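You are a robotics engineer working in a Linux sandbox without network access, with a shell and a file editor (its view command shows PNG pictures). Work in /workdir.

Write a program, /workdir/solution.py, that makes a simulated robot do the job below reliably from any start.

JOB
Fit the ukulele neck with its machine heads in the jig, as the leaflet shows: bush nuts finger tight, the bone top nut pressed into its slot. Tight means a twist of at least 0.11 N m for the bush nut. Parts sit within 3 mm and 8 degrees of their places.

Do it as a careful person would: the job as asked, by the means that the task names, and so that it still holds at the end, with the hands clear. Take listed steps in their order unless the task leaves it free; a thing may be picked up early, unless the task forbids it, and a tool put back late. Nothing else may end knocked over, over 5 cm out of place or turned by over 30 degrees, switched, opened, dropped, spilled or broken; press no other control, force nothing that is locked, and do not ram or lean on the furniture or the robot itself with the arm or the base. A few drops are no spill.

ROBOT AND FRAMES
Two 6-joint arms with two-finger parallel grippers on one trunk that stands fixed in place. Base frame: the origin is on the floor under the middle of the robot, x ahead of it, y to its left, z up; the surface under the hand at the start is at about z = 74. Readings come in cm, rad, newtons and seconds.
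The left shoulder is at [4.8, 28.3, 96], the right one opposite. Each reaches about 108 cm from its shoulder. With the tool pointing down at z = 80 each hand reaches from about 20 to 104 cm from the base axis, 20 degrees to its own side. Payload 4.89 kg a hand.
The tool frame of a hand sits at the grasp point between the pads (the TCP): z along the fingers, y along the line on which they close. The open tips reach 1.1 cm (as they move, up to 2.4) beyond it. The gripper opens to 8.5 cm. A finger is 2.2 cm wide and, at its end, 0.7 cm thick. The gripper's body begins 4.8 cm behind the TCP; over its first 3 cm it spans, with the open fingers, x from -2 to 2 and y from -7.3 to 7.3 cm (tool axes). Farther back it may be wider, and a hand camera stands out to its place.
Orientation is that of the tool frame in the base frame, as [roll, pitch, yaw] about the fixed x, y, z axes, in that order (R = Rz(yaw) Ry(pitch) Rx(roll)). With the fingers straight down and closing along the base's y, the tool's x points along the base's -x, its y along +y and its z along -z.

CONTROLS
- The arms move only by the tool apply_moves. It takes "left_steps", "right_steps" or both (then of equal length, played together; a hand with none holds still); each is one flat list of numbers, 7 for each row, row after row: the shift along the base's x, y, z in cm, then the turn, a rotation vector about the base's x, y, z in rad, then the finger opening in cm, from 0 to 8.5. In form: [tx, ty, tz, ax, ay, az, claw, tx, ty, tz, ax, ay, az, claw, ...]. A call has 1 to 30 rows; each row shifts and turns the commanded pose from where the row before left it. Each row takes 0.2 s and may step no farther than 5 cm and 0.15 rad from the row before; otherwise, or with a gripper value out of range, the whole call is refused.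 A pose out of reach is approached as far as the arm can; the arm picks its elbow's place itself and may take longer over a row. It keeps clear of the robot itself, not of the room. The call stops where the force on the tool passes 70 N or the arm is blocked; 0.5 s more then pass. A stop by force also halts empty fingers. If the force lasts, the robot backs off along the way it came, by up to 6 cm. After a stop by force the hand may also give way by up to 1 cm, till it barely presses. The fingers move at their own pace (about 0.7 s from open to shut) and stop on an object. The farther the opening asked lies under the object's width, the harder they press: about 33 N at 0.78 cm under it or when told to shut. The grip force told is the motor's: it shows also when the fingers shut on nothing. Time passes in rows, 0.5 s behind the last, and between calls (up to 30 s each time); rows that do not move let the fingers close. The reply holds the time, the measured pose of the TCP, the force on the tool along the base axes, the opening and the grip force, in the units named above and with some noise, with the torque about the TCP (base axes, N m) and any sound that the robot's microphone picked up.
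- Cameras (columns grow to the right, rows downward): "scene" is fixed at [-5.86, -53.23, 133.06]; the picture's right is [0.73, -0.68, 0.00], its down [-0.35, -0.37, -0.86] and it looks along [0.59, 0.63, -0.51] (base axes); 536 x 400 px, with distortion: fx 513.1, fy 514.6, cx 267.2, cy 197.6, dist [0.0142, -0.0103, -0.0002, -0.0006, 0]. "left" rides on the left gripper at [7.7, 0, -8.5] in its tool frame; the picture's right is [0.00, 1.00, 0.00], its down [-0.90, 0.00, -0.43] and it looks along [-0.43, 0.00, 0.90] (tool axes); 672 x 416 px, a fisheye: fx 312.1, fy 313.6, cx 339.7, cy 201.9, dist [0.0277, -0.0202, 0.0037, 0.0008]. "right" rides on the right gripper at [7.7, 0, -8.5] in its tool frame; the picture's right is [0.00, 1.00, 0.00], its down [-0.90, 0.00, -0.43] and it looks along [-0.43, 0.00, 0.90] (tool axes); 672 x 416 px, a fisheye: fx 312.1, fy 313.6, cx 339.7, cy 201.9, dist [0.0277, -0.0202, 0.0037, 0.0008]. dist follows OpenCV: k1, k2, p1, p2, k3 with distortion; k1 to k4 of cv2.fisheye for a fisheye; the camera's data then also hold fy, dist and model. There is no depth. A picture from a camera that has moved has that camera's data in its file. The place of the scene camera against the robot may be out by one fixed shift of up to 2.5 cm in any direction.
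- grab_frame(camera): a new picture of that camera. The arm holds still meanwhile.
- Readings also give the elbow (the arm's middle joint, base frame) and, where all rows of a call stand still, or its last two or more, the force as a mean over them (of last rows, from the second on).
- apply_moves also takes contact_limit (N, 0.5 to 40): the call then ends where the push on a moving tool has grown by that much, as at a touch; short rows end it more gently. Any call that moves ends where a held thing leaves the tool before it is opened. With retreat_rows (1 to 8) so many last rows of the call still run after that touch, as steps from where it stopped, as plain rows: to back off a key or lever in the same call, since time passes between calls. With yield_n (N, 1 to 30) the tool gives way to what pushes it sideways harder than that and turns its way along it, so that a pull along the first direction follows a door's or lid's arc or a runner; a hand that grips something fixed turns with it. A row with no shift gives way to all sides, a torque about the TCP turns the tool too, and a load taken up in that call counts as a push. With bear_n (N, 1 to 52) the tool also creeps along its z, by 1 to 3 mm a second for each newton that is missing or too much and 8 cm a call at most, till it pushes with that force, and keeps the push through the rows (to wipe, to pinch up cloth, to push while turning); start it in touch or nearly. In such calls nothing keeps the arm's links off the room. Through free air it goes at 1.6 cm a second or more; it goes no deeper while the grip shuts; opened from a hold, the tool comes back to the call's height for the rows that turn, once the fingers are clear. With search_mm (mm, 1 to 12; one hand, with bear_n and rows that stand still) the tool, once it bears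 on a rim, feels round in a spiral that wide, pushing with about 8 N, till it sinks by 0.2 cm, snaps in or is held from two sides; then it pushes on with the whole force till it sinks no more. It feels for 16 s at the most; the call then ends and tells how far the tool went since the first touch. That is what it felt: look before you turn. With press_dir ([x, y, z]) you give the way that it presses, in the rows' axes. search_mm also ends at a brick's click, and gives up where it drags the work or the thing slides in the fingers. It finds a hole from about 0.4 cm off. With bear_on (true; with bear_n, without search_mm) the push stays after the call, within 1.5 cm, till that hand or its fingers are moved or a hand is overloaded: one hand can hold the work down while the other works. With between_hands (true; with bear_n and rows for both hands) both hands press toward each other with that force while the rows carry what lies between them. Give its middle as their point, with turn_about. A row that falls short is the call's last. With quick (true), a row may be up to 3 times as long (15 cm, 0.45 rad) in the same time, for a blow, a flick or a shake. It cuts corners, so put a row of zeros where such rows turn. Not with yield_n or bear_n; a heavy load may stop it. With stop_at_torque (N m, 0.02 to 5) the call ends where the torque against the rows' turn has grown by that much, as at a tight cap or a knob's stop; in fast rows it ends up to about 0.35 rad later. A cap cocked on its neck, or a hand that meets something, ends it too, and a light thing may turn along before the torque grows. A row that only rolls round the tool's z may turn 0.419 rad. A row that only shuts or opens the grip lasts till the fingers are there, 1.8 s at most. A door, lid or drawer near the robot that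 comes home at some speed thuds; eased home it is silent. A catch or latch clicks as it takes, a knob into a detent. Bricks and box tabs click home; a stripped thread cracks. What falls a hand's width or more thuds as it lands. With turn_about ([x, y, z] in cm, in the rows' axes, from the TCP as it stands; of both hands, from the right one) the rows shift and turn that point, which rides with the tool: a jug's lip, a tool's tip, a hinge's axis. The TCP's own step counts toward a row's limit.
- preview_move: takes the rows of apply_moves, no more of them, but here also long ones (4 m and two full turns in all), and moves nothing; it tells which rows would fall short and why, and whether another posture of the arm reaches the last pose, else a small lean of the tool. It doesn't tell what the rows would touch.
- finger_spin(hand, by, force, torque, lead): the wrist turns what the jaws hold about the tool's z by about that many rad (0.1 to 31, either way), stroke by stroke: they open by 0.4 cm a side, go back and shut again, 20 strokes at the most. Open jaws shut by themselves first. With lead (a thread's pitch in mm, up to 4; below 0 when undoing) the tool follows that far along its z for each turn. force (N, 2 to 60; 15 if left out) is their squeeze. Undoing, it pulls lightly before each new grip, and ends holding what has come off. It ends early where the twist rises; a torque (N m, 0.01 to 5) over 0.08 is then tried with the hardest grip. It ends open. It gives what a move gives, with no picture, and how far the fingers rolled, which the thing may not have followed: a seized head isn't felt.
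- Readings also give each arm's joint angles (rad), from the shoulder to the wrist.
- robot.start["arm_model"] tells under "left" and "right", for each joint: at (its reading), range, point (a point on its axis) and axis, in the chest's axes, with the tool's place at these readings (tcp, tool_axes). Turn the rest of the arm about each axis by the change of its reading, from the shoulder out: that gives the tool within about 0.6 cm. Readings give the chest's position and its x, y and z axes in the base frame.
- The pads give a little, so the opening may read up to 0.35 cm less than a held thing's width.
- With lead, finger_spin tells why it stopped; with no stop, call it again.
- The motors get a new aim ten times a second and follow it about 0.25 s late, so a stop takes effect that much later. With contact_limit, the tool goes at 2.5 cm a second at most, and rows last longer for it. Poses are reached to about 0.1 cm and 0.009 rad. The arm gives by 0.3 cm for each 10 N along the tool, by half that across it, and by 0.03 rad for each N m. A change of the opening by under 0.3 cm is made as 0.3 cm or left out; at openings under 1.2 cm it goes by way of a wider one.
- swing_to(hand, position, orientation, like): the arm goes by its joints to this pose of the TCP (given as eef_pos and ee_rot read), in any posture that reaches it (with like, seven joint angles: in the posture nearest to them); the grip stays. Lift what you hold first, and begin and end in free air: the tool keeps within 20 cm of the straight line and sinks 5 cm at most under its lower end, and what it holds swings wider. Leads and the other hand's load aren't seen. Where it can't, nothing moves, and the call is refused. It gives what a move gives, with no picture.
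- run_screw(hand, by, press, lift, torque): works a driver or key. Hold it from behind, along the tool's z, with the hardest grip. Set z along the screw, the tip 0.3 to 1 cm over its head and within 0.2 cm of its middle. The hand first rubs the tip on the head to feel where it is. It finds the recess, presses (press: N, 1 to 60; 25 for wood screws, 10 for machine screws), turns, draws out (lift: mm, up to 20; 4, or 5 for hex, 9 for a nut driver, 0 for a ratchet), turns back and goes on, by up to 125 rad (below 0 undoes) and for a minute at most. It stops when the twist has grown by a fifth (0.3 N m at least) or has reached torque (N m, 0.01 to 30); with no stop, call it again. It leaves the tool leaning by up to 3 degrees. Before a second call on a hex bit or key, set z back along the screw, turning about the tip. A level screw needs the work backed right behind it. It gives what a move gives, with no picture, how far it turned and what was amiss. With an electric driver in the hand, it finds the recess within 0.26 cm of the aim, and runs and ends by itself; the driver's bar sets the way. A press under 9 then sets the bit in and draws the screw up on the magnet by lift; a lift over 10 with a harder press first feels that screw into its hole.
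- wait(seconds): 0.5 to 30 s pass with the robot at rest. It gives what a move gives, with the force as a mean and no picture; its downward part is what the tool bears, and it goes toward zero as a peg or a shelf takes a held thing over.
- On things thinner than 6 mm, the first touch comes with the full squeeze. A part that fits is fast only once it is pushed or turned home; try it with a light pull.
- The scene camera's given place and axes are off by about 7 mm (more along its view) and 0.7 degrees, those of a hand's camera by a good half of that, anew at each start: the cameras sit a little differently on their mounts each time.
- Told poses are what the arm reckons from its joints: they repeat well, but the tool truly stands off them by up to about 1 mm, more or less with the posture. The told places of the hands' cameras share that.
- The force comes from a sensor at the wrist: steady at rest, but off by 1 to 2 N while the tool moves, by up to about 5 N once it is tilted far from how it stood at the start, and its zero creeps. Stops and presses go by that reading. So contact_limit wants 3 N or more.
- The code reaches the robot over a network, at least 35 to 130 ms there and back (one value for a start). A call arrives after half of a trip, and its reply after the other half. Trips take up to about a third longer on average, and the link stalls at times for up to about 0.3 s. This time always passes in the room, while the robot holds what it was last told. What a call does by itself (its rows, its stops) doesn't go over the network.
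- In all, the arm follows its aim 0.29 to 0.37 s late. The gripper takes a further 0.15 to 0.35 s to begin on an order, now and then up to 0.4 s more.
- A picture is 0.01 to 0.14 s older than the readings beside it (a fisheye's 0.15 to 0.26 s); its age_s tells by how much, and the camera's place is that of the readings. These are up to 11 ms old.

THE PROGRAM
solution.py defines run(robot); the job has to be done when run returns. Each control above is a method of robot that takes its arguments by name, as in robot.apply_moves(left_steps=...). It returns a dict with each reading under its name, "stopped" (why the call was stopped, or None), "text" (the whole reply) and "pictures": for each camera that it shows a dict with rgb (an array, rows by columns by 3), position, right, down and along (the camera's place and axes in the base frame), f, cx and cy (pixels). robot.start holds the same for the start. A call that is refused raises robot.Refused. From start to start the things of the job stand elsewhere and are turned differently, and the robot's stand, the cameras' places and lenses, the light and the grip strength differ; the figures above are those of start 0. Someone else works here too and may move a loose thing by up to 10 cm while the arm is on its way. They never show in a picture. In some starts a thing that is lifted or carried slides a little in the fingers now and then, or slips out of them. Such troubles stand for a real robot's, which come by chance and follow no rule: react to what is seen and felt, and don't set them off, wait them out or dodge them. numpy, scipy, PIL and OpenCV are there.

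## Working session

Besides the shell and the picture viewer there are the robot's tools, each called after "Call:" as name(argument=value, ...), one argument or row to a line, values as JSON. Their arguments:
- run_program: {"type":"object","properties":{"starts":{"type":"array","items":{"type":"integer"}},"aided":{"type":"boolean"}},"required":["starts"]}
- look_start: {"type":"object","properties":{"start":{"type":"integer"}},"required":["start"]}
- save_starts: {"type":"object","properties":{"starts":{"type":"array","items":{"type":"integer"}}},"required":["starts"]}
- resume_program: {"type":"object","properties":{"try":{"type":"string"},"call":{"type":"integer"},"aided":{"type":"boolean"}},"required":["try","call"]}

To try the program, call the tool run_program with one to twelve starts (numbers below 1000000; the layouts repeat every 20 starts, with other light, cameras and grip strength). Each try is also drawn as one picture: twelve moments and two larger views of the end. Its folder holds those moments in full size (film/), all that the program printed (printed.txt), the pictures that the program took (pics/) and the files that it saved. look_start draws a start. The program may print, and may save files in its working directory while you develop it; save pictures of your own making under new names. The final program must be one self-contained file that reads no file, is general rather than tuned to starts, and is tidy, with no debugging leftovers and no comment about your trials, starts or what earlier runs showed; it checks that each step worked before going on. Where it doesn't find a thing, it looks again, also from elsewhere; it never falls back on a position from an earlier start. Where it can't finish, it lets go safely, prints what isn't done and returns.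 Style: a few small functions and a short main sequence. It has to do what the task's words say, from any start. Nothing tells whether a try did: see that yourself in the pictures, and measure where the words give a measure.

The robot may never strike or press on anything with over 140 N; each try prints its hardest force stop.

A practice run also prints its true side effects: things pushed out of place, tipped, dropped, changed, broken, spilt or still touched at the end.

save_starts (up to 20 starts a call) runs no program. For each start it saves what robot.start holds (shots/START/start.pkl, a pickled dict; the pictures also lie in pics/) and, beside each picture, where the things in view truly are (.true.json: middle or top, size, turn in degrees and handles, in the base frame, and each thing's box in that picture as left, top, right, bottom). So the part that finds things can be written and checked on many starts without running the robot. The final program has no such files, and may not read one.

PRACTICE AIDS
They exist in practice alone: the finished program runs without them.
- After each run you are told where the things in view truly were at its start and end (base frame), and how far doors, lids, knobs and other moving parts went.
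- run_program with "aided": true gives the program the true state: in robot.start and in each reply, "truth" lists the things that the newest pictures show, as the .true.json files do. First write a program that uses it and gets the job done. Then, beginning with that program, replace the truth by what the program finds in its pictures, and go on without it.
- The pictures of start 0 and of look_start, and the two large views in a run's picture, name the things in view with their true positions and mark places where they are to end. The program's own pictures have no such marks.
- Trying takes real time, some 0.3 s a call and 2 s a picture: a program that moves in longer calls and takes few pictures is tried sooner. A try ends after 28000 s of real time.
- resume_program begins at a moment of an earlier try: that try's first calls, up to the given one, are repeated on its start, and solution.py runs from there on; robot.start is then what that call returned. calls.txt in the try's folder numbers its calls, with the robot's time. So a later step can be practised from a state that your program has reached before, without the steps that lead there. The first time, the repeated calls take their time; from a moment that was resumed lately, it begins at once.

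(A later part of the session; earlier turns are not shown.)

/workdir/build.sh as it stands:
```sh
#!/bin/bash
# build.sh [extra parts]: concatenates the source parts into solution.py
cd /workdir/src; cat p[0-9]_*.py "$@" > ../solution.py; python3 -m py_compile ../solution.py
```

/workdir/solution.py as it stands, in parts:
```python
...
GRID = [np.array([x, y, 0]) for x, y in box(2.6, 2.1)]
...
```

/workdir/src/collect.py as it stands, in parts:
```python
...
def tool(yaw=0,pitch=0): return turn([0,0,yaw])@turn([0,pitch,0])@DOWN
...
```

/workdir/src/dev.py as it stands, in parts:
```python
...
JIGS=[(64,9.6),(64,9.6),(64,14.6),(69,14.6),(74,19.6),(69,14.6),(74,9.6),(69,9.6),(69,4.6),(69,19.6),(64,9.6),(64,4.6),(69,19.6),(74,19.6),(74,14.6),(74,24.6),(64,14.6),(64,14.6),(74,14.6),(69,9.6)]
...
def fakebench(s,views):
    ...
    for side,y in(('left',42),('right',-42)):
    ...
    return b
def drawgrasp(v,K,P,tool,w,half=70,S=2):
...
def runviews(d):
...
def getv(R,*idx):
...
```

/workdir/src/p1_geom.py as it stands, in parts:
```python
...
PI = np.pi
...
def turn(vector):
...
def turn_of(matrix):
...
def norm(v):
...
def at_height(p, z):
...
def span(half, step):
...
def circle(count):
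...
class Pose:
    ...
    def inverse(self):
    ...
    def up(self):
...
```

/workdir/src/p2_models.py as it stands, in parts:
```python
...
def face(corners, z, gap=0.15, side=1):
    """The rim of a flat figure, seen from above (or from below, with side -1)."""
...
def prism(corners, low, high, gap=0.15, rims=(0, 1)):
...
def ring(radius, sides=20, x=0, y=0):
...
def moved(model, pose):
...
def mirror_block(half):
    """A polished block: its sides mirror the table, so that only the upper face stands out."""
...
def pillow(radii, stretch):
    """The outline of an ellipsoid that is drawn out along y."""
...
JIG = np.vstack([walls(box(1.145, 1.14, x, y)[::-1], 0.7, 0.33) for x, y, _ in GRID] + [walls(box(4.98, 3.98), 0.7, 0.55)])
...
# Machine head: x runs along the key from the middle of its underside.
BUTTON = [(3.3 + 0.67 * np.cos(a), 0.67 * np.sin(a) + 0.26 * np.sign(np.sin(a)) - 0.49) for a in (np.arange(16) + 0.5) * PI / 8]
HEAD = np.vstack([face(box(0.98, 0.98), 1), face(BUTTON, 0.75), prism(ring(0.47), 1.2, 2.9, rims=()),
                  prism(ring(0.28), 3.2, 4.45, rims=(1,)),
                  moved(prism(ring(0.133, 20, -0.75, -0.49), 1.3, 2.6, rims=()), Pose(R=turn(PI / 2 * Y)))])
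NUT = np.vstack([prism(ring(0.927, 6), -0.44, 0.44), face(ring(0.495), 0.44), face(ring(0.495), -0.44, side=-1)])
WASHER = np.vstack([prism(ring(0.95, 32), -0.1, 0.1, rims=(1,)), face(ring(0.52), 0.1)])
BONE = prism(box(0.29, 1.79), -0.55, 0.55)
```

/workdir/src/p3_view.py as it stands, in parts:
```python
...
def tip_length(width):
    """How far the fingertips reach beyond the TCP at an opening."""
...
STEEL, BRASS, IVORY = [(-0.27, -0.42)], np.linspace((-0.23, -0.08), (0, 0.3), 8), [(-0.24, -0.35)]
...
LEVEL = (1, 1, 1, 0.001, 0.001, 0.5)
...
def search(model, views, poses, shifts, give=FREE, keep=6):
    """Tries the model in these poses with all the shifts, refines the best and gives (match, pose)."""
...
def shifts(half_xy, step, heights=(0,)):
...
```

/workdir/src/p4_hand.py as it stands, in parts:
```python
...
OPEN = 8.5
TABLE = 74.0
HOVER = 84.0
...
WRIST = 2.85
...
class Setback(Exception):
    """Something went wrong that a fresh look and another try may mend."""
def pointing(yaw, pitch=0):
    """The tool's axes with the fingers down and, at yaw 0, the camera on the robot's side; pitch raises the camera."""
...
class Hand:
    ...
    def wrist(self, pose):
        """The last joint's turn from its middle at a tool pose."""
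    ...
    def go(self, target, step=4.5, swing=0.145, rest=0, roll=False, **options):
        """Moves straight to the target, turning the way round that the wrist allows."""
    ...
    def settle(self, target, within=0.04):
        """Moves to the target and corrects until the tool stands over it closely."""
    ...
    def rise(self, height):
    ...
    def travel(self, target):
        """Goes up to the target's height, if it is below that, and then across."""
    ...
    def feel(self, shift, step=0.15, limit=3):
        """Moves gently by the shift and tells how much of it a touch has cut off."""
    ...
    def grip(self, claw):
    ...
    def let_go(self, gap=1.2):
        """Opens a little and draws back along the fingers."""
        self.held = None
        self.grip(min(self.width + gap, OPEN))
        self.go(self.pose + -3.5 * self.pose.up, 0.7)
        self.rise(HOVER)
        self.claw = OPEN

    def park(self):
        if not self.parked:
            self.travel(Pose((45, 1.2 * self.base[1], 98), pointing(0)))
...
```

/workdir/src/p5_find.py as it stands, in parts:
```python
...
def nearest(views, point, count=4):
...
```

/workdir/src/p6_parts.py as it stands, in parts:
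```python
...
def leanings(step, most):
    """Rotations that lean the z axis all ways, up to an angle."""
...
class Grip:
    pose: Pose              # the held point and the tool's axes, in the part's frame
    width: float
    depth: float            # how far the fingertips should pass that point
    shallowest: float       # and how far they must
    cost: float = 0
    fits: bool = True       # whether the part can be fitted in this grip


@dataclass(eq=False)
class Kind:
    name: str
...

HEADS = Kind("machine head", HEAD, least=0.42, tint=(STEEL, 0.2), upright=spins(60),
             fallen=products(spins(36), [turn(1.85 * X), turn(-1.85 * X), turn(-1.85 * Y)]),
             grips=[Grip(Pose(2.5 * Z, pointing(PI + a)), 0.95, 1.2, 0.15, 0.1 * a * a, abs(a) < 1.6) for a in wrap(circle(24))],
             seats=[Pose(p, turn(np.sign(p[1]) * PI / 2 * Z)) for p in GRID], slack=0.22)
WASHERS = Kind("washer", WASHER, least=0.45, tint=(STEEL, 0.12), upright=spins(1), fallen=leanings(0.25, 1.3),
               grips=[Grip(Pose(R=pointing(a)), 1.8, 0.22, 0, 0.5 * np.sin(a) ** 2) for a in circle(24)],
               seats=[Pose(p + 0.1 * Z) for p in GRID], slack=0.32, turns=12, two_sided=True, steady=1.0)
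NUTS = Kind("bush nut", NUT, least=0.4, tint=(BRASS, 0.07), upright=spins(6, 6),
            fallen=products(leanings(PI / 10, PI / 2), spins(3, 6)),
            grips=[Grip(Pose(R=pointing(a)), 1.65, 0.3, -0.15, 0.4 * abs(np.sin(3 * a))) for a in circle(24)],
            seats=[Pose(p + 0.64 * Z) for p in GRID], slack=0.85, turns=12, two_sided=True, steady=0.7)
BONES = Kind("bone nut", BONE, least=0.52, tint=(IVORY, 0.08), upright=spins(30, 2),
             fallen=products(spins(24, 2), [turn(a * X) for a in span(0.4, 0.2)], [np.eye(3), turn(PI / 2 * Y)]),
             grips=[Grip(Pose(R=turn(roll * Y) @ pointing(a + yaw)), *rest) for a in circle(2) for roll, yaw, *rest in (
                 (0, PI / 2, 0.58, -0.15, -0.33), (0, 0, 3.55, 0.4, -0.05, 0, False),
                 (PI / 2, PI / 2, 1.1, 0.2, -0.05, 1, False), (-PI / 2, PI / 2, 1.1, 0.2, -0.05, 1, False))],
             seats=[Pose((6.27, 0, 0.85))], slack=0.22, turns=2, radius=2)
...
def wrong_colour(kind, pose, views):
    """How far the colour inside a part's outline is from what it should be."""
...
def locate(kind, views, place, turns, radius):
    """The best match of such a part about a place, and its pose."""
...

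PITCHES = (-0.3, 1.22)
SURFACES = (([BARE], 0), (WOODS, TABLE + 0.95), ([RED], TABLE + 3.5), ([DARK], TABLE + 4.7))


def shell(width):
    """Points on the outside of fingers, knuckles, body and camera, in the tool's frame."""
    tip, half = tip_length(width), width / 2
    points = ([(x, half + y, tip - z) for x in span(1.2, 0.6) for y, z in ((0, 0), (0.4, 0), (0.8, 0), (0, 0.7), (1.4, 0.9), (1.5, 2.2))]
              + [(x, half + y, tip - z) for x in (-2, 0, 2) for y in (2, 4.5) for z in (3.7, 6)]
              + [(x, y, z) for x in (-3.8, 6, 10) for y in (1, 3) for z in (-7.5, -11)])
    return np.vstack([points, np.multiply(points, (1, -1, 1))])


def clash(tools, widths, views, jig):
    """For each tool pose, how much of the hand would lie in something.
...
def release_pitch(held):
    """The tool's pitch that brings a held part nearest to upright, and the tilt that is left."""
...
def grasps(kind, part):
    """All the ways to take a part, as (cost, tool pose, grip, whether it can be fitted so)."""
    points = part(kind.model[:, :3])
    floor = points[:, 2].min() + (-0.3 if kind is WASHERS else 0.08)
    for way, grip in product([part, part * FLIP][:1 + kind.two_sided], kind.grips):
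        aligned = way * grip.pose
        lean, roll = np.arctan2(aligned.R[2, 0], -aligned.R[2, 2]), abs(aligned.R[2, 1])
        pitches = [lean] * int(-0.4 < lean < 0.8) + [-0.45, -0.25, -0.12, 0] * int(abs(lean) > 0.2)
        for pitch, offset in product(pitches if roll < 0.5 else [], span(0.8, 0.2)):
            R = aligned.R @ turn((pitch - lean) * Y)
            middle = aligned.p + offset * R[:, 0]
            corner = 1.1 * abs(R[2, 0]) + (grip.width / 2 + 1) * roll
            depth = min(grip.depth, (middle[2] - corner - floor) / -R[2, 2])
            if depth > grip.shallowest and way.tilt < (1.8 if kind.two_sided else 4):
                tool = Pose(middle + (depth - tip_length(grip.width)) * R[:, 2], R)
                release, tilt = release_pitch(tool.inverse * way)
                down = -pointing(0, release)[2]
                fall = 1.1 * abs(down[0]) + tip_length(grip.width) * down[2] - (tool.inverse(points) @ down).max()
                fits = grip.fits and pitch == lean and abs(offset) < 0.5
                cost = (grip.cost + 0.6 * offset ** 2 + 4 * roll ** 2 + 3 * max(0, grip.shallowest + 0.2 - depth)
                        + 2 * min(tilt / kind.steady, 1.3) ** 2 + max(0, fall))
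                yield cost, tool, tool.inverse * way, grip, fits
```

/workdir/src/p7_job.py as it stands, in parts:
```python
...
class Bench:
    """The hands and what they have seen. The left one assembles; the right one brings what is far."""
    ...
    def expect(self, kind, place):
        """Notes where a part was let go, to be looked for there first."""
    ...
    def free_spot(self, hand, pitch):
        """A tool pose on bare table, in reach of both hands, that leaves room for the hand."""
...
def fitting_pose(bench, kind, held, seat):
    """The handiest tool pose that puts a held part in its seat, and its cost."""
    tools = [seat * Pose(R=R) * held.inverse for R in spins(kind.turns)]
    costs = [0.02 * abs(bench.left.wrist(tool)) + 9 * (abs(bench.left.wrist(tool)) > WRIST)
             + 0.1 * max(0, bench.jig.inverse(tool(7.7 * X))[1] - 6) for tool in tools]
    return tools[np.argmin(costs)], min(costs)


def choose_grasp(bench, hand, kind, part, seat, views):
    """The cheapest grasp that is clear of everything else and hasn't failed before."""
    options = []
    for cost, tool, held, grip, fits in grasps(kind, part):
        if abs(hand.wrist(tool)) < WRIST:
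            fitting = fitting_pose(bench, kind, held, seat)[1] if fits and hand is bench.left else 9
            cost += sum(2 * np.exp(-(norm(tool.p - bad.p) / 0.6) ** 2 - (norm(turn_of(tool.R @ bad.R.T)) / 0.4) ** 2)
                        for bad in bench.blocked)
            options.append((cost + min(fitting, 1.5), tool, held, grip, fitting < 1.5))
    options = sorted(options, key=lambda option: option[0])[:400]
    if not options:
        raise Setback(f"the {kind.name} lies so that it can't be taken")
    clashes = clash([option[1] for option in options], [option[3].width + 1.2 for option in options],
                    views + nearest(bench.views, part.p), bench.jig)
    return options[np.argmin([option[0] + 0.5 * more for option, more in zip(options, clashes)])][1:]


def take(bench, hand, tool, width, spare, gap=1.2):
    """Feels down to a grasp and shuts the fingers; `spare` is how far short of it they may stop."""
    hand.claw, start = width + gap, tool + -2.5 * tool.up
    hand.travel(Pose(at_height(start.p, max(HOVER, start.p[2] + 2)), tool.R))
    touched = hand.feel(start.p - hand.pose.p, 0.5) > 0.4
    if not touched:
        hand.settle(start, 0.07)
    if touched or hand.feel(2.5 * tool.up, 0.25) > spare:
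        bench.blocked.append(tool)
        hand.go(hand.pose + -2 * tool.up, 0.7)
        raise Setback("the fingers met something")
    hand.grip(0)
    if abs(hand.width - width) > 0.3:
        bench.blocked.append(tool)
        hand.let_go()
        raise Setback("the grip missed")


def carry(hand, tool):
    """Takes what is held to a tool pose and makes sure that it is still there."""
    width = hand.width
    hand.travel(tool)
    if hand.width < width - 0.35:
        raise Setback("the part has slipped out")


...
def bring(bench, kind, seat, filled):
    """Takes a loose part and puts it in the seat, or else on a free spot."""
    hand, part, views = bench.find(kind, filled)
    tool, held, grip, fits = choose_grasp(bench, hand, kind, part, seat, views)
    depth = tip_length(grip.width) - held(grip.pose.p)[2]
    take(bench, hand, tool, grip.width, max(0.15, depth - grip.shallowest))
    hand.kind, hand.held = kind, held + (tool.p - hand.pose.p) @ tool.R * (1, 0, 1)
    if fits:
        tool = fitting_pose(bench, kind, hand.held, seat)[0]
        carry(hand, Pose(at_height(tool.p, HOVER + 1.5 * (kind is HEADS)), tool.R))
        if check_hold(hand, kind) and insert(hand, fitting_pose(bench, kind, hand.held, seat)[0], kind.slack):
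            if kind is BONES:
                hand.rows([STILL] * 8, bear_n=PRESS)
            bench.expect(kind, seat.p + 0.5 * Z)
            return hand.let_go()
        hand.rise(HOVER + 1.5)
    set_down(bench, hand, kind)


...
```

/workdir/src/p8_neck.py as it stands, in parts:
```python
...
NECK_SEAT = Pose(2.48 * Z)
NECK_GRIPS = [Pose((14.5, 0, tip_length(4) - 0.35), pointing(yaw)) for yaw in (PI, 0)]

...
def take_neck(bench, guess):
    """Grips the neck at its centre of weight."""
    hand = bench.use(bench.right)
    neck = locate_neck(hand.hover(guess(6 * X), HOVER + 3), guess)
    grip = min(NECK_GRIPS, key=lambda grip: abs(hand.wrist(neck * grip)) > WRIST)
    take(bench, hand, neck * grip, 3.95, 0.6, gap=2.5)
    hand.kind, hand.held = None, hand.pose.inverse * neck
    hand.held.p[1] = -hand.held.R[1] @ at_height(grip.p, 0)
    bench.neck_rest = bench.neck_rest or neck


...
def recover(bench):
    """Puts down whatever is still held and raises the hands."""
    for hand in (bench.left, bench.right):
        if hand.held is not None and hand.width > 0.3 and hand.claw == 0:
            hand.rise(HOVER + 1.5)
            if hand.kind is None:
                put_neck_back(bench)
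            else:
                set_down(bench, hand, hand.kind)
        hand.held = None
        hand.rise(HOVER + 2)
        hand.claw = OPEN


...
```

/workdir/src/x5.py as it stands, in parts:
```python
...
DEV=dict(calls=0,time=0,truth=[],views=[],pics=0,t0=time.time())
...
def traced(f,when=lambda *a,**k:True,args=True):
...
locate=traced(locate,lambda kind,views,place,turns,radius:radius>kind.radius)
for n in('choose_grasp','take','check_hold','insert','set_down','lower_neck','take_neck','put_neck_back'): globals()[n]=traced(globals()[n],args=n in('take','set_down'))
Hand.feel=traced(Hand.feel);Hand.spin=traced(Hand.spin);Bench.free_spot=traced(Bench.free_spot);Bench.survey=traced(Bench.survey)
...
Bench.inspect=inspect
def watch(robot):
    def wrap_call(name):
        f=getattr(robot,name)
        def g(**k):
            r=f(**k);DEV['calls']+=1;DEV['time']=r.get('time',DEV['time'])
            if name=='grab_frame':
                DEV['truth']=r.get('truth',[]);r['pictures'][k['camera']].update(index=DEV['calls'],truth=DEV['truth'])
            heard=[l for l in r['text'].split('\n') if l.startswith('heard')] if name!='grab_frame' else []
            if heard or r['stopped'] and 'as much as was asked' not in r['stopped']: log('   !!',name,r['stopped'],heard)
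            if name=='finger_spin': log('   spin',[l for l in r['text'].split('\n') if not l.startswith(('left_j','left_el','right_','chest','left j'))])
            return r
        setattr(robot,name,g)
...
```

View /workdir/v/a.png

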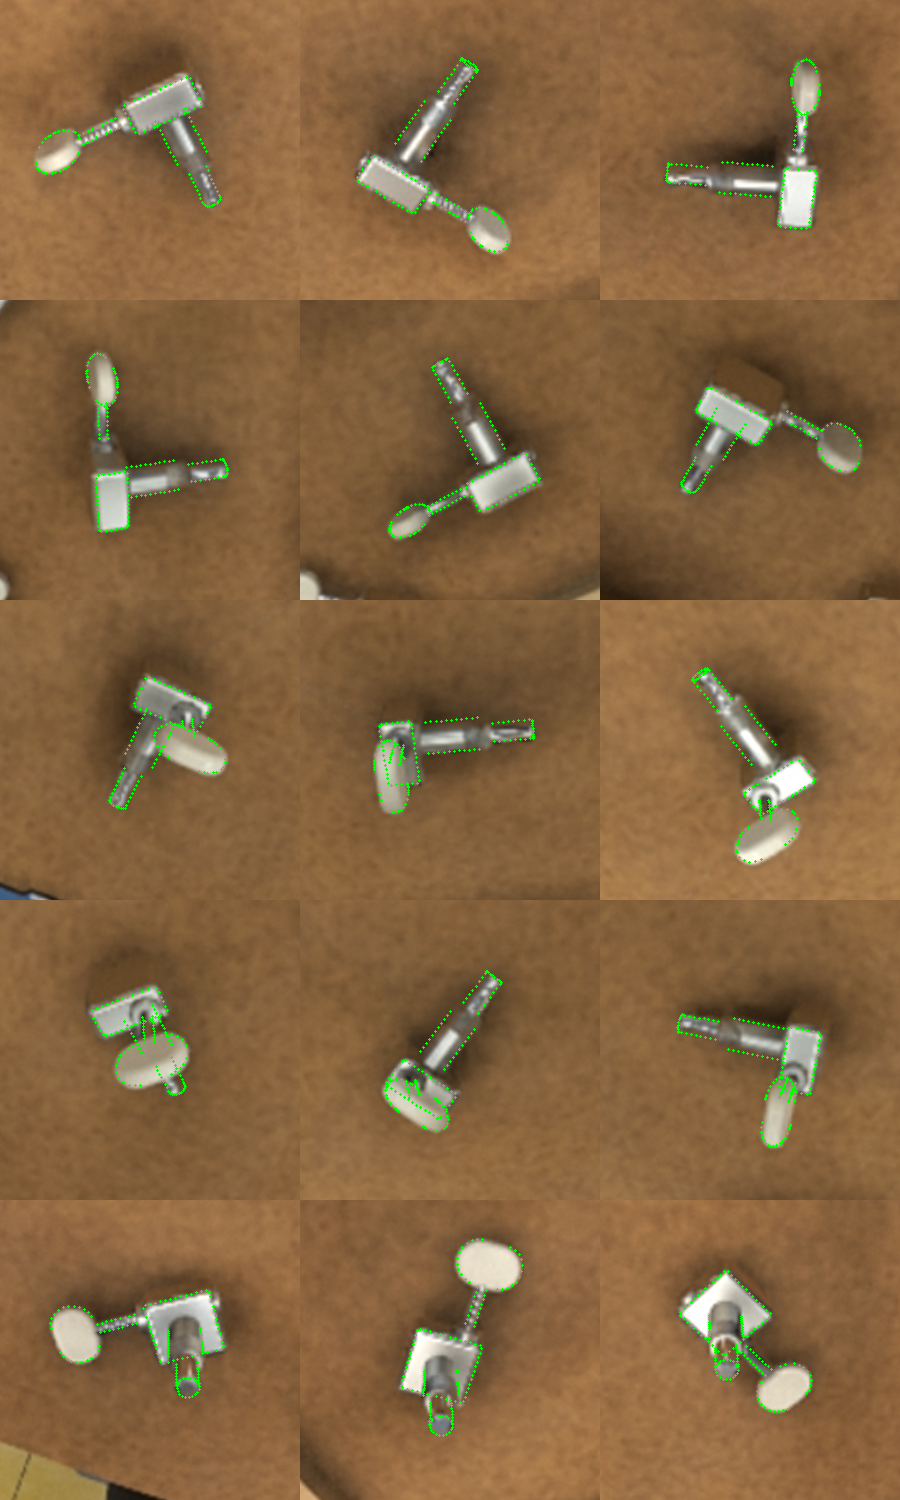

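```bash
cd /workdir/src; python3 - <<'E'
def sub(f,a,b):
    s=open(f).read(); assert s.count(a)==1,(f,a,s.count(a)); open(f,'w').write(s.replace(a,b))
s=open('p2_models.py').read()
a=s.index('BUTTON = ');b=s.index('NUT = ')
s=s[:a]+'''HEAD = np.vstack([moved(mirror_block(np.array((0.98, 0.98, 0.46))), Pose(0.54 * Z)),
                  prism(ring(0.47), 1.2, 2.9, rims=()), prism(ring(0.28), 3.2, 4.45, rims=(1,)),
                  moved(prism(ring(0.133, 20, -0.66, -0.49), 1.3, 2.6, rims=()), Pose(R=turn(PI / 2 * Y))),
                  moved(pillow(np.array((0.65, 0.6, 0.365)), 0.335), Pose((3.285, -0.49, 0.68)))])
'''+s[b:]
s=s.replace("WASHER = np.vstack([prism(ring(0.95, 32), -0.1, 0.1, rims=(1,)), face(ring(0.52), 0.1)])","WASHER = np.vstack([prism(ring(0.95, 32), -0.1, 0.1, rims=(1,)), face(ring(0.52), 0.1),\n                    face(ring(0.95, 32), -0.1, side=-1), face(ring(0.52), -0.1, side=-1)])")
open('p2_models.py','w').write(s)
sub('p6_parts.py','[turn(1.85 * X), turn(-1.85 * X), turn(-1.85 * Y)]','[turn(angle * axis) for angle in (1.57, 1.85) for axis in (X, -X, -Y)]')
sub('p6_parts.py','leanings(0.25, 1.3)','leanings(PI / 14, PI / 2)')
E
cat > t13.py <<'E'
from dev import *
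for K,d,i,c in((HEADS,'028_start41',50,(48.7,27.3,75.2)),(HEADS,'028_start43',47,(58.4,16,75.4)),(HEADS,'028_start43',71,(52.8,36.1,75)),(HEADS,'028_start43',95,(54.8,24.7,75.3)),
   (WASHERS,'028_start43',192,(53.4,29.5,74.9)),(WASHERS,'028_start41',199,(53.9,14,74.1)),(WASHERS,'028_start44',175,(61.7,4.5,75.6)),(NUTS,'028_start43',140,(54.3,19.3,74.8))):
    R=runviews(d);V=getv(R,i,i+2,i+4);t=time.time()
    q,P=locate(K,V,np.array(c)+(.4,-.5,-.3),K.upright+K.fallen,K.radius+.6);print(K.name,round(q,2),P,round(wrong_colour(K,P,V),2),round(time.time()-t,1))
    W=getv(R,i-2);q,P=locate(K,W,np.array(c)+(.4,-.5,-.3),K.upright+K.fallen,K.radius);print('    far, one view',round(q,2),P)
for d,L in(('027_start20',(29,67,96,144,175)),('027_start25',(29,103,151,180,215))):
  R=runviews(d);ks=sorted(R)
  import re
  log=open(R[ks[0]]['dir']+'/log.txt').read()
  ins=[eval(m.replace('#','')) for m in re.findall(r'search inspect (\[.*?\])',log)];ins=[x for i,x in enumerate(ins) if x not in ins[:i]]
  jig=None
  for I in ins[:7]:
    V=getv(R,*I)
    if jig is None: jig=search(JIG,V,[Pose((*JIGS[int(d[-2:])%20],75.2),turn(-PI/2*Z))],shifts(.3,.1),LEVEL)[1]
    out=[]
    for s in HEADS.seats:
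        q,P=search(HEAD,V,[jig*s],shifts(0.3, 0.1, span(0.9, 0.15)),LEVEL);o=(jig*s).inverse*P;out.append('%.2f %s %.0f'%(q-wrong_colour(HEADS,P,V),o.p.round(2),np.degrees(o.yaw)))
    print(I[0],*out)
E
python3 t13.py
```

```text
machine head 0.57 <[48.74 27.29 75.21] yaw 39.9 tilt 92.4> 0.0 1.8
    far, one view 0.62 <[48.7  27.23 75.44] yaw 39.9 tilt 95.4>
machine head 0.58 <[58.36 16.03 75.41] yaw -88.3 tilt 106.8> 0.0 1.8
    far, one view 0.56 <[58.37 16.01 75.27] yaw -88.3 tilt 103.6>
machine head 0.5 <[52.8  36.1  75.02] yaw -63.3 tilt 88.9> 0.0 1.8
    far, one view 0.59 <[52.76 36.09 74.98] yaw -75.5 tilt 87.5>
machine head 0.48 <[54.86 24.68 75.32] yaw 121.3 tilt 103.2> 0.0 1.7
    far, one view 0.62 <[54.81 24.62 75.42] yaw 120.2 tilt 103.2>
washer 0.47 <[53.5  29.53 74.83] yaw -43.9 tilt 80.8> 0.0 0.5
    far, one view 0.59 <[53.58 29.32 75.48] yaw -33.8 tilt 76.7>
washer 0.77 <[53.94 13.96 74.11] yaw 2.7 tilt 0.0> 0.0 0.5
    far, one view 0.75 <[54.   14.03 73.97] yaw 1.4 tilt 19.1>
washer 0.78 <[61.67  4.53 75.69] yaw -2.3 tilt 0.0> 0.0 0.6
    far, one view 0.33 <[60.91  3.24 76.13] yaw -0.0 tilt 26.3>
bush nut 0.56 <[54.28 19.32 74.72] yaw 1.4 tilt 89.7> 0.0 1.0
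    far, one view 0.5 <[54.48 19.48 74.9 ] yaw -37.0 tilt 66.8>
29 0.17 [-0.07 -0.1  -0.7 ] 0 0.16 [-0.03 -0.   -0.63] -0 0.13 [-0.05 -0.02 -0.59] -0 0.15 [-0.09  0.13 -0.79] -2
67 0.59 [ 0.   -0.01  0.03] 0 0.17 [-0.14 -0.07 -0.71] -1 0.16 [-0.02 -0.01 -0.6 ] -0 0.17 [-0.07  0.13 -0.79] -2
96 0.56 [ 0.02 -0.05 -0.01] 0 0.61 [-0.03 -0.07  0.03] 0 0.15 [-0.   -0.03 -0.62] -0 0.15 [-0.07  0.13 -0.85] -2
144 0.60 [ 0.03 -0.03 -0.02] 0 0.61 [-0.03 -0.05  0.01] 0 0.58 [-0.02  0.03 -0.01] 0 0.14 [-0.06  0.14 -0.83] -2
175 0.58 [0.03 0.   0.04] 0 0.60 [-0.03 -0.03  0.07] 0 0.56 [-0.    0.02  0.01] -0 0.58 [ 0.04 -0.05 -0.02] 0
181 0.59 [ 0.01 -0.01  0.02] 0 0.61 [-0.04 -0.05  0.03] 0 0.60 [-0.    0.03 -0.02] -0 0.58 [ 0.06 -0.03 -0.06] 0
187 0.58 [ 0.   -0.02  0.01] 0 0.60 [-0.03 -0.05  0.04] 0 0.59 [ 0.    0.03 -0.02] -0 0.57 [ 0.05 -0.05 -0.05] 1
29 0.15 [-0.11 -0.12 -0.8 ] 0 0.14 [-0.05  0.04 -0.59] -1 0.10 [-0.03 -0.   -0.61] 0 0.10 [-0.08  0.11 -0.76] -2
73 0.15 [-0.11 -0.13 -0.8 ] 0 0.14 [-0.05  0.03 -0.58] -1 0.11 [-0.05 -0.   -0.59] -1 0.10 [-0.08  0.12 -0.75] -2
107 0.55 [ 0.   -0.01  0.02] -0 0.13 [-0.05  0.05 -0.63] -2 0.11 [-0.04 -0.03 -0.62] 0 0.13 [-0.13  0.15 -0.9 ] -1
155 0.53 [-0.    0.    0.08] 0 0.58 [0.05 0.01 0.04] 1 0.09 [-0.06  0.   -0.61] -0 0.14 [-0.13  0.12 -0.82] -1
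184 0.55 [0.   0.02 0.06] -0 0.58 [0.04 0.01 0.05] 1 0.57 [-0.04 -0.03  0.02] -0 0.12 [-0.11  0.1  -0.75] -1
219 0.56 [0.01 0.01 0.07] -0 0.61 [0.05 0.02 0.05] 0 0.56 [-0.02 -0.01  0.  ] -1 0.52 [-0.03 -0.03 -0.  ] 1
225 0.56 [-0.01  0.01  0.03] -0 0.59 [0.03 0.03 0.02] 1 0.56 [-0.02 -0.03  0.01] -0 0.53 [-0.02 -0.04 -0.03] 1
```

```bash
cd /workdir/src; grep -B1 "insert -> True" ../runs/027_start2?/log.txt | grep feel | awk '{print $NF}' | tr '\n' ' '; python3 - <<'E'
def sub(f,a,b):
    s=open(f).read(); assert s.count(a)==1,(f,a,s.count(a)); open(f,'w').write(s.replace(a,b))
sub('p6_parts.py','''    fits: bool = True       # whether the part can be fitted in this grip
''','''    fits: bool = True       # whether the part can be fitted in this grip
    aside: float = 0        # how far from that point the middle of the pads should lie
    play: float = 0.8       # and how much that may vary
    shut: float = 0         # the opening to ask for
''')
sub('p6_parts.py','least=0.42, tint=(STEEL, 0.2)','least=0.38, tint=(STEEL, 0.2)')
sub('p6_parts.py','''               grips=[Grip(Pose(R=pointing(a)), 1.8, 0.22, 0, 0.5 * np.sin(a) ** 2) for a in circle(24)],
               seats=[Pose(p + 0.1 * Z) for p in GRID], slack=0.32,''','''               grips=[Grip(Pose(R=pointing(a)), 1.8, 0.28, 0.22, 0.5 * np.sin(a) ** 2, play=0.4, shut=1.2) for a in circle(24)]
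               + [Grip(Pose(R=pointing(a, 0.6)), 1.8, 0.25, -0.15, 0.6, aside=1, play=0, shut=1.3) for a in circle(24)],
               seats=[Pose(p + 0.1 * Z) for p in GRID], slack=0.38,''')
sub('p6_parts.py','0.4 * abs(np.sin(3 * a))) for a in circle(24)]','0.4 * abs(np.sin(3 * a))) for a in circle(36)]')
sub('p6_parts.py','''    floor = points[:, 2].min() + (-0.3 if kind is WASHERS else 0.08)
''','''    floor = points[:, 2].min() + 0.08
    if kind is WASHERS:
        floor -= 0.6 if abs(part.p[2] - RIDGE) < 0.22 else 0.18
''')
sub('p6_parts.py','PITCHES = (-0.3, 1.22)\n','PITCHES = (-0.3, 1.22)\nRIDGE = TABLE + 1.7\n')
sub('p6_parts.py','int(abs(lean) > 0.2)','int(min(abs(lean), way.tilt) > 0.2)')
sub('p6_parts.py','span(0.8, 0.2)):','span(grip.play, 0.2)):')
sub('p6_parts.py','middle = aligned.p + offset * R[:, 0]','middle = aligned.p + (grip.aside + offset) * R[:, 0]')
sub('p7_job.py','''             + 0.1 * max(0, bench.jig.inverse(tool(7.7 * X))[1] - 6) for tool in tools]''','''             + 0.1 * max(0, (bench.jig.inverse * tool)([7.7 * X, -25 * Z])[:, 1].max() - 6) for tool in tools]''')
s=open('p7_job.py').read()
a=s.index('def take(');b=s.index('def carry(')
s=s[:a]+'''def take(bench, hand, tool, grip, spare, gap=1.2):
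    """Feels down to a grasp, or to `spare` short of it, and shuts the fingers; true if they hold the part."""
    hand.claw, start = grip.width + gap, tool + -2.5 * tool.up
    hand.travel(Pose(at_height(start.p, max(HOVER, start.p[2] + 2)), tool.R))
    if hand.feel(start.p - hand.pose.p, 0.5) < 0.4:
        hand.settle(start, 0.07)
        short = hand.feel(2.5 * tool.up, 0.25)
        if short < spare:
            if short > 0.1:
                hand.go(hand.pose + -0.07 * Z)
            hand.grip(grip.shut)
            if abs(hand.width - grip.width) < 0.3:
                return True
            hand.grip(hand.width + gap)
    bench.blocked.append(tool)
    hand.draw_back()
    return False


'''+s[b:]
open('p7_job.py','w').write(s)
sub('p7_job.py','''    take(bench, hand, tool, grip.width, max(0.15, depth - grip.shallowest))
''','''    if not take(bench, hand, tool, grip, max(0.15, depth - grip.shallowest)):
        return bench.expect(kind, part.p)
''')
sub('p4_hand.py','''        """Opens a little and draws back along the fingers."""
        self.held = None
        self.grip(min(self.width + gap, OPEN))
        self.go(self.pose + -3.5 * self.pose.up, 0.7)
''','''        self.held = None
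        self.grip(min(self.width + gap, OPEN))
        self.draw_back()

    def draw_back(self):
        """Leaves along the fingers, goes up and opens wide with the next move."""
        self.go(self.pose + -3.5 * self.pose.up, 0.7)
''')
sub('p8_neck.py','NECK_GRIPS = [Pose((14.5, 0, tip_length(4) - 0.35), pointing(yaw)) for yaw in (PI, 0)]','NECK_GRIPS = [Grip(Pose((14.5, 0, tip_length(4) - 0.35), pointing(yaw)), 3.95, 0, 0) for yaw in (PI, 0)]')
sub('p8_neck.py','''hand.wrist(neck * grip)) > WRIST)
    take(bench, hand, neck * grip, 3.95, 0.6, gap=2.5)
''','''hand.wrist(neck * grip.pose)) > WRIST)
    if not take(bench, hand, neck * grip.pose, grip, 0.6, gap=2.5):
        raise Setback("the grip on the neck missed")
''')
sub('p8_neck.py','at_height(grip.p, 0)','at_height(grip.pose.p, 0)')
sub('p8_neck.py','hand.width > 0.3 and hand.claw == 0:','hand.width > hand.claw + 0.25:')
E
cat > t13.py <<'E'
from dev import *
ims=[]
for K,d,i,c in((HEADS,'028_start41',50,(48.7,27.3,75.2)),(HEADS,'028_start43',47,(58.4,16,75.4)),(HEADS,'028_start43',71,(52.8,36.1,75)),(HEADS,'028_start43',95,(54.8,24.7,75.3)),
   (WASHERS,'028_start43',192,(53.4,29.5,74.9)),(WASHERS,'028_start41',199,(53.9,14,74.1)),(WASHERS,'028_start44',175,(61.7,4.5,75.6)),(NUTS,'028_start43',140,(54.3,19.3,74.8)),
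   (NUTS,'028_start42',149,(57.1,-6.3,74.5)),(NUTS,'028_start42',125,(53.7,-20.4,75.2)),(BONES,'028_start42',194,(48.1,32.5,74.3)),(WASHERS,'028_start42',176,(53.5,-15.5,74.9))):
    R=runviews(d);V=getv(R,i,i+2,i+4);t=time.time();b=fakebench(int(d[-2:])%20,getv(R,*sorted(R)[:12]))
    q,P=locate(K,V,np.array(c),K.upright+K.fallen,K.radius+.6)
    seat=b.jig*(Pose() if K is HEADS else NECK_SEAT)*K.seats[0]
    try: tool,held,grip,fits=choose_grasp(b,b.left,K,P,seat,V)
    except Setback as e: print(K.name,P,e);continue
    print(K.name,round(q,2),P,'| pitch %.2f roll %.2f'%(np.arctan2(tool.R[2,0],-tool.R[2,2]),tool.R[2,1]),'gp',held(grip.pose.p).round(2),'fits',fits,'release',np.round(release_pitch(held),2),round(time.time()-t,1))
    ims.append(drawgrasp(V[1],K,P,tool,grip.width+1.2))
ims+=[ims[0]*0]*(12-len(ims))
cv2.imwrite('../v/a.png',np.vstack([np.hstack(ims[i:i+4]) for i in(0,4,8)]))
E
python3 t13.py
```

```text
0.12 0.13 0.36 0.22 0.29 0.22 0.27 0.30 0.75 0.80 0.77 0.70 0.28 0.32 0.22 0.18 0.18 0.27 0.27 0.22 0.23 0.79 0.72 0.79 0.73 0.30 machine head 0.56 <[48.74 27.28 75.22] yaw 39.9 tilt 92.5> | pitch -0.45 roll 0.00 gp [-0.    0.    2.03] fits False release [1.16 0.  ] 2.1
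machine head 0.58 <[58.36 16.03 75.41] yaw -88.3 tilt 106.7> | pitch -0.45 roll -0.07 gp [ 0.6  -0.    1.96] fits False release [1.22 0.19] 2.1
machine head 0.5 <[52.8  36.1  75.02] yaw -64.6 tilt 88.8> | pitch -0.25 roll -0.27 gp [ 0.4 -0.   2. ] fits False release [1.22 0.08] 2.1
machine head 0.48 <[54.85 24.68 75.31] yaw 120.9 tilt 103.1> | pitch -0.45 roll -0.01 gp [0.4  0.   2.09] fits False release [1.22 0.13] 2.1
washer 0.53 <[53.45 29.57 75.14] yaw -32.1 tilt 78.0> | pitch -0.45 roll -0.05 gp [-1.   -0.    2.37] fits False release [1.22 0.11] 1.0
washer 0.77 <[53.94 13.96 74.11] yaw -1.1 tilt 0.0> | pitch 0.60 roll -0.00 gp [-1.    0.    2.25] fits True release [0.6 0. ] 0.9
washer 0.77 <[61.67  4.53 75.69] yaw -2.2 tilt 0.0> | pitch 0.00 roll -0.00 gp [-0.    0.    2.14] fits True release [-0.  0.] 1.1
bush nut 0.56 <[54.27 19.33 74.72] yaw 2.1 tilt 89.8> | pitch -0.45 roll 0.02 gp [-0.4  -0.    2.38] fits False release [1.12 0.  ] 1.4
bush nut 0.69 <[57.16 -6.3  74.56] yaw 10.7 tilt 0.0> | pitch -0.00 roll -0.00 gp [0.2  0.   2.13] fits True release [-0.  0.] 1.4
bush nut 0.71 <[ 53.74 -20.42  75.31] yaw 15.4 tilt 0.0> | pitch 0.00 roll -0.00 gp [0.   0.   2.13] fits True release [-0.  0.] 1.4
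bone nut 0.66 <[48.16 32.52 74.26] yaw 1.3 tilt 90.3> | pitch -0.25 roll 0.00 gp [0.2  0.   2.32] fits False release [1.22 0.11] 1.8
washer 0.42 <[ 53.46 -15.53  74.85] yaw -0.3 tilt 0.0> | pitch 0.60 roll -0.00 gp [-1.   -0.    2.25] fits True release [0.6 0. ] 0.9
```

View /workdir/v/a.png

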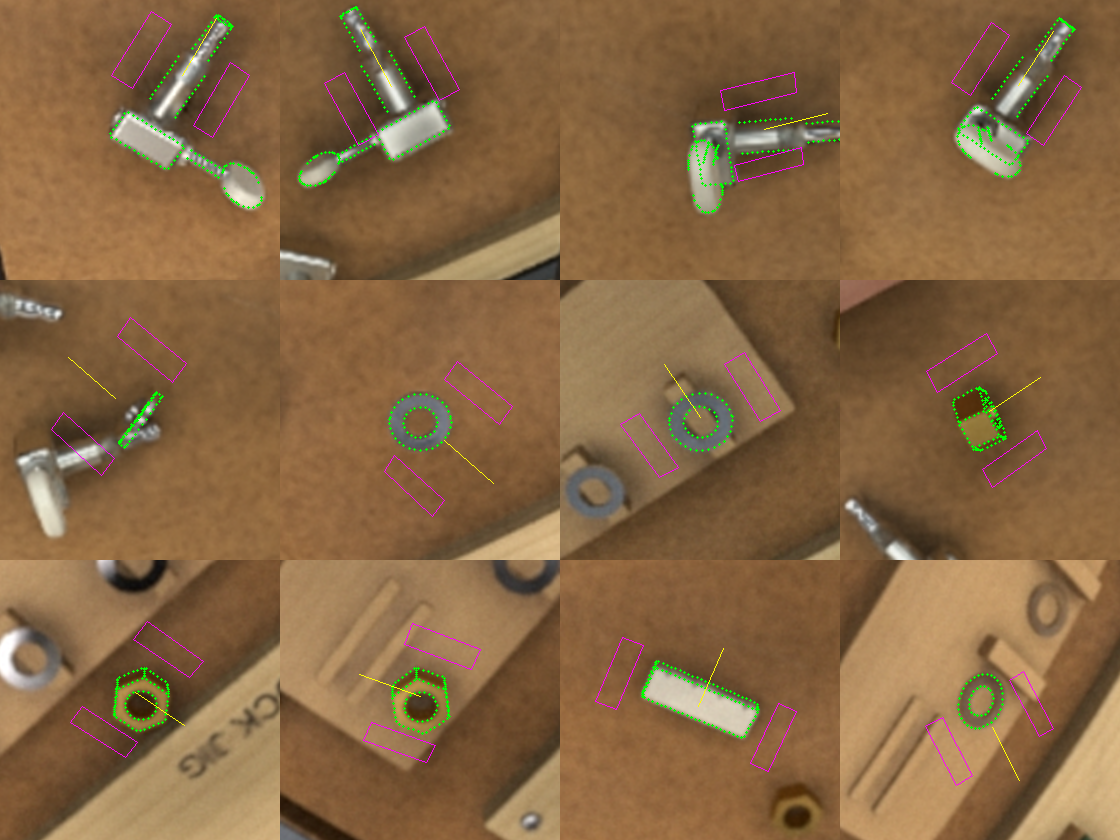

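```bash
cd /workdir/src; python3 - <<'E'
def sub(f,a,b):
    s=open(f).read(); assert s.count(a)==1,(f,a,s.count(a)); open(f,'w').write(s.replace(a,b))
sub('p6_parts.py','''                fall = 1.1 * abs(down[0]) + tip_length(grip.width) * down[2] - (tool.inverse(points) @ down).max()
''','''                inside = tool.inverse(points) - tip_length(grip.width) * Z
                fall = 1.1 * abs(down[0]) - (inside @ down).max()
                x, y, z = inside.T
                in_the_way = np.any((abs(y) > grip.width / 2 + 0.15) & (abs(x) < 1.3 + 0.9 * (z < -3.5)) & (z < 0.2))
''')
sub('p6_parts.py','+ max(0, fall))','+ max(0, fall) + 2 * in_the_way)')
sub('p7_job.py','''            cost += sum(2 * np.exp(-(norm(tool.p - bad.p) / 0.6) ** 2 - (norm(turn_of(tool.R @ bad.R.T)) / 0.4) ** 2)
                        for bad in bench.blocked)
''','''            cost += sum(2 * np.exp(-(norm(tool(2.4 * Z) - bad(2.4 * Z)) / 0.6) ** 2 - (norm(np.cross(tool.R[:, 1], bad.R[:, 1])) / 0.4) ** 2)
                        for bad in bench.blocked)
''')
E
python3 t13.py | cut -c1-150; cat > t14.py <<'E'
from dev import *
K,d,i,c=(NUTS,'028_start42',149,(57.1,-6.3,74.5))
R=runviews(d);V=getv(R,i,i+2,i+4);b=fakebench(2,getv(R,*sorted(R)[:12]));q,P=locate(K,V,np.array(c),K.upright,1)
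O=[o for o in grasps(K,P) if abs(o[1].R[0,1])<.3 and o[1].R[0,0]>0 and o[2].up[2]<0 and abs(o[2].p[0])<.7]
C=clash([o[1] for o in O],[2.85]*len(O),V+nearest(b.views,P.p),b.jig)
for o,c in zip(O,C):
    t=o[1](np.array([(x,y,2.37) for x in(-1.1,1.1) for y in(-2.12,2.12)]))[:,0]
    print('yaw %.0f off %.1f cost %.2f clash %.2f  x %.2f..%.2f'%(np.degrees(o[1].yaw),o[2].p[0],o[0],c,t.min(),t.max()))
E
python3 t14.py
```

```text
machine head 0.56 <[48.74 27.28 75.22] yaw 39.9 tilt 92.5> | pitch -0.45 roll 0.00 gp [-0.    0.    2.03] fits False release [1.16 0.  ] 2.1
machine head 0.58 <[58.36 16.03 75.41] yaw -88.3 tilt 106.7> | pitch -0.45 roll -0.07 gp [ 0.   -0.    2.25] fits False release [1.22 0.19] 2.0
machine head 0.5 <[52.8  36.1  75.02] yaw -64.6 tilt 88.8> | pitch -0.25 roll 0.25 gp [-0.   -0.    2.08] fits False release [1.22 0.08] 2.0
machine head 0.48 <[54.85 24.68 75.31] yaw 120.9 tilt 103.1> | pitch -0.45 roll -0.01 gp [0.4  0.   2.09] fits False release [1.22 0.13] 1.8
washer 0.53 <[53.45 29.57 75.14] yaw -32.1 tilt 78.0> | pitch -0.45 roll -0.05 gp [-1.   -0.    2.37] fits False release [1.22 0.11] 0.9
washer 0.77 <[53.94 13.96 74.11] yaw -1.1 tilt 0.0> | pitch 0.60 roll -0.00 gp [-1.    0.    2.25] fits True release [0.6 0. ] 0.8
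washer 0.77 <[61.67  4.53 75.69] yaw -2.2 tilt 0.0> | pitch 0.00 roll -0.00 gp [-0.    0.    2.14] fits True release [-0.  0.] 0.9
bush nut 0.56 <[54.27 19.33 74.72] yaw 2.1 tilt 89.8> | pitch -0.45 roll 0.02 gp [-0.4  -0.    2.38] fits False release [1.12 0.  ] 1.3
bush nut 0.69 <[57.16 -6.3  74.56] yaw 10.7 tilt 0.0> | pitch -0.00 roll -0.00 gp [0.2  0.   2.13] fits True release [-0.  0.] 1.3
bush nut 0.71 <[ 53.74 -20.42  75.31] yaw 15.4 tilt 0.0> | pitch 0.00 roll -0.00 gp [0.   0.   2.13] fits True release [-0.  0.] 1.3
bone nut 0.66 <[48.16 32.52 74.26] yaw 1.3 tilt 90.3> | pitch -0.25 roll 0.00 gp [0.2  0.   2.32] fits False release [1.22 0.11] 1.6
washer 0.42 <[ 53.46 -15.53  74.85] yaw -0.3 tilt 0.0> | pitch 0.60 roll -0.00 gp [-1.   -0.    2.25] fits True release [0.6 0. ] 0.8
yaw -9 off 0.6 cost 0.56 clash 0.02  x 55.14..58.00
yaw -9 off 0.4 cost 0.44 clash 0.01  x 55.34..58.20
yaw -9 off 0.2 cost 0.37 clash 0.20  x 55.54..58.40
yaw -9 off 0.0 cost 0.35 clash 0.89  x 55.73..58.59
yaw -9 off -0.2 cost 0.37 clash 2.30  x 55.93..58.79
yaw -9 off -0.4 cost 0.44 clash 3.07  x 56.13..58.99
yaw -9 off -0.6 cost 0.56 clash 4.09  x 56.33..59.18
yaw 1 off 0.6 cost 0.42 clash 0.02  x 55.44..57.69
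yaw 1 off 0.4 cost 0.30 clash 0.01  x 55.64..57.89
yaw 1 off 0.2 cost 0.22 clash 0.01  x 55.84..58.09
yaw 1 off 0.0 cost 0.20 clash 0.05  x 56.04..58.29
yaw 1 off -0.2 cost 0.22 clash 0.63  x 56.24..58.49
yaw 1 off -0.4 cost 0.30 clash 3.44  x 56.44..58.69
yaw 1 off -0.6 cost 0.42 clash 5.67  x 56.64..58.89
yaw 11 off 0.6 cost 0.22 clash 0.01  x 55.10..58.05
yaw 11 off 0.4 cost 0.10 clash 0.02  x 55.30..58.24
yaw 11 off 0.2 cost 0.02 clash 0.14  x 55.49..58.44
yaw 11 off -0.0 cost 0.00 clash 1.17  x 55.69..58.64
yaw 11 off -0.2 cost 0.02 clash 2.47  x 55.89..58.83
yaw 11 off -0.4 cost 0.10 clash 3.02  x 56.08..59.03
yaw 11 off -0.6 cost 0.22 clash 4.63  x 56.28..59.23
```

```bash
cd /workdir/src; python3 - <<'E'
def sub(f,a,b):
    s=open(f).read(); assert s.count(a)==1,(f,a,s.count(a)); open(f,'w').write(s.replace(a,b))
sub('p6_parts.py','for x in span(1.2, 0.6) for y, z','for x in span(1.5, 0.5) for y, z')
sub('p6_parts.py','0.4 * abs(np.sin(3 * a))','0.3 * abs(np.sin(3 * a))')
sub('x5.py',"globals()[n]=traced(globals()[n],args=n in('take','set_down'))","globals()[n]=traced(globals()[n],args=n in('set_down',))")
sub('x5.py',"def watch(robot):","_print=print\ndef print(*a,**k): _print(*a,**k);log('PRINT',*a)\ndef watch(robot):")
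E
python3 t13.py | sed -n 9p | cut -c1-150
cat > x8.py <<'E'

# ---- dev: no tightening
STEPS=tuple(s for s in STEPS if s[1] is not tighten)
E
cat > x9.py <<'E'

# ---- dev: lay parts down badly on purpose, to practise taking them up again
TODO={HEADS:[1.2],WASHERS:[0]}
_check=check_hold
_bench=Bench.__init__
def _b(self,robot): _bench(self,robot);DEV['bench']=self
Bench.__init__=_b
def check_hold(hand,kind):
    if TODO.get(kind):
        pitch=TODO[kind].pop();spot=DEV['bench'].free_spot(hand,pitch)
        hand.travel(Pose(at_height(spot.p,HOVER+1.5),spot.R));hand.go(spot+(4.6 if kind is HEADS else 4)*Z,1.5,rest=1)
        hand.grip(5);hand.rise(HOVER+2);log('DROPPED ON PURPOSE',kind,spot);raise Setback('dropped on purpose')
    return _check(hand,kind)
E
cd ..; ./build.sh x5.py x8.py x9.py
```

```text
bush nut 0.69 <[57.16 -6.3  74.56] yaw 10.7 tilt 0.0> | pitch -0.00 roll -0.00 gp [ 0.4  -0.    2.13] fits True release [-0.  0.] 1.4
```

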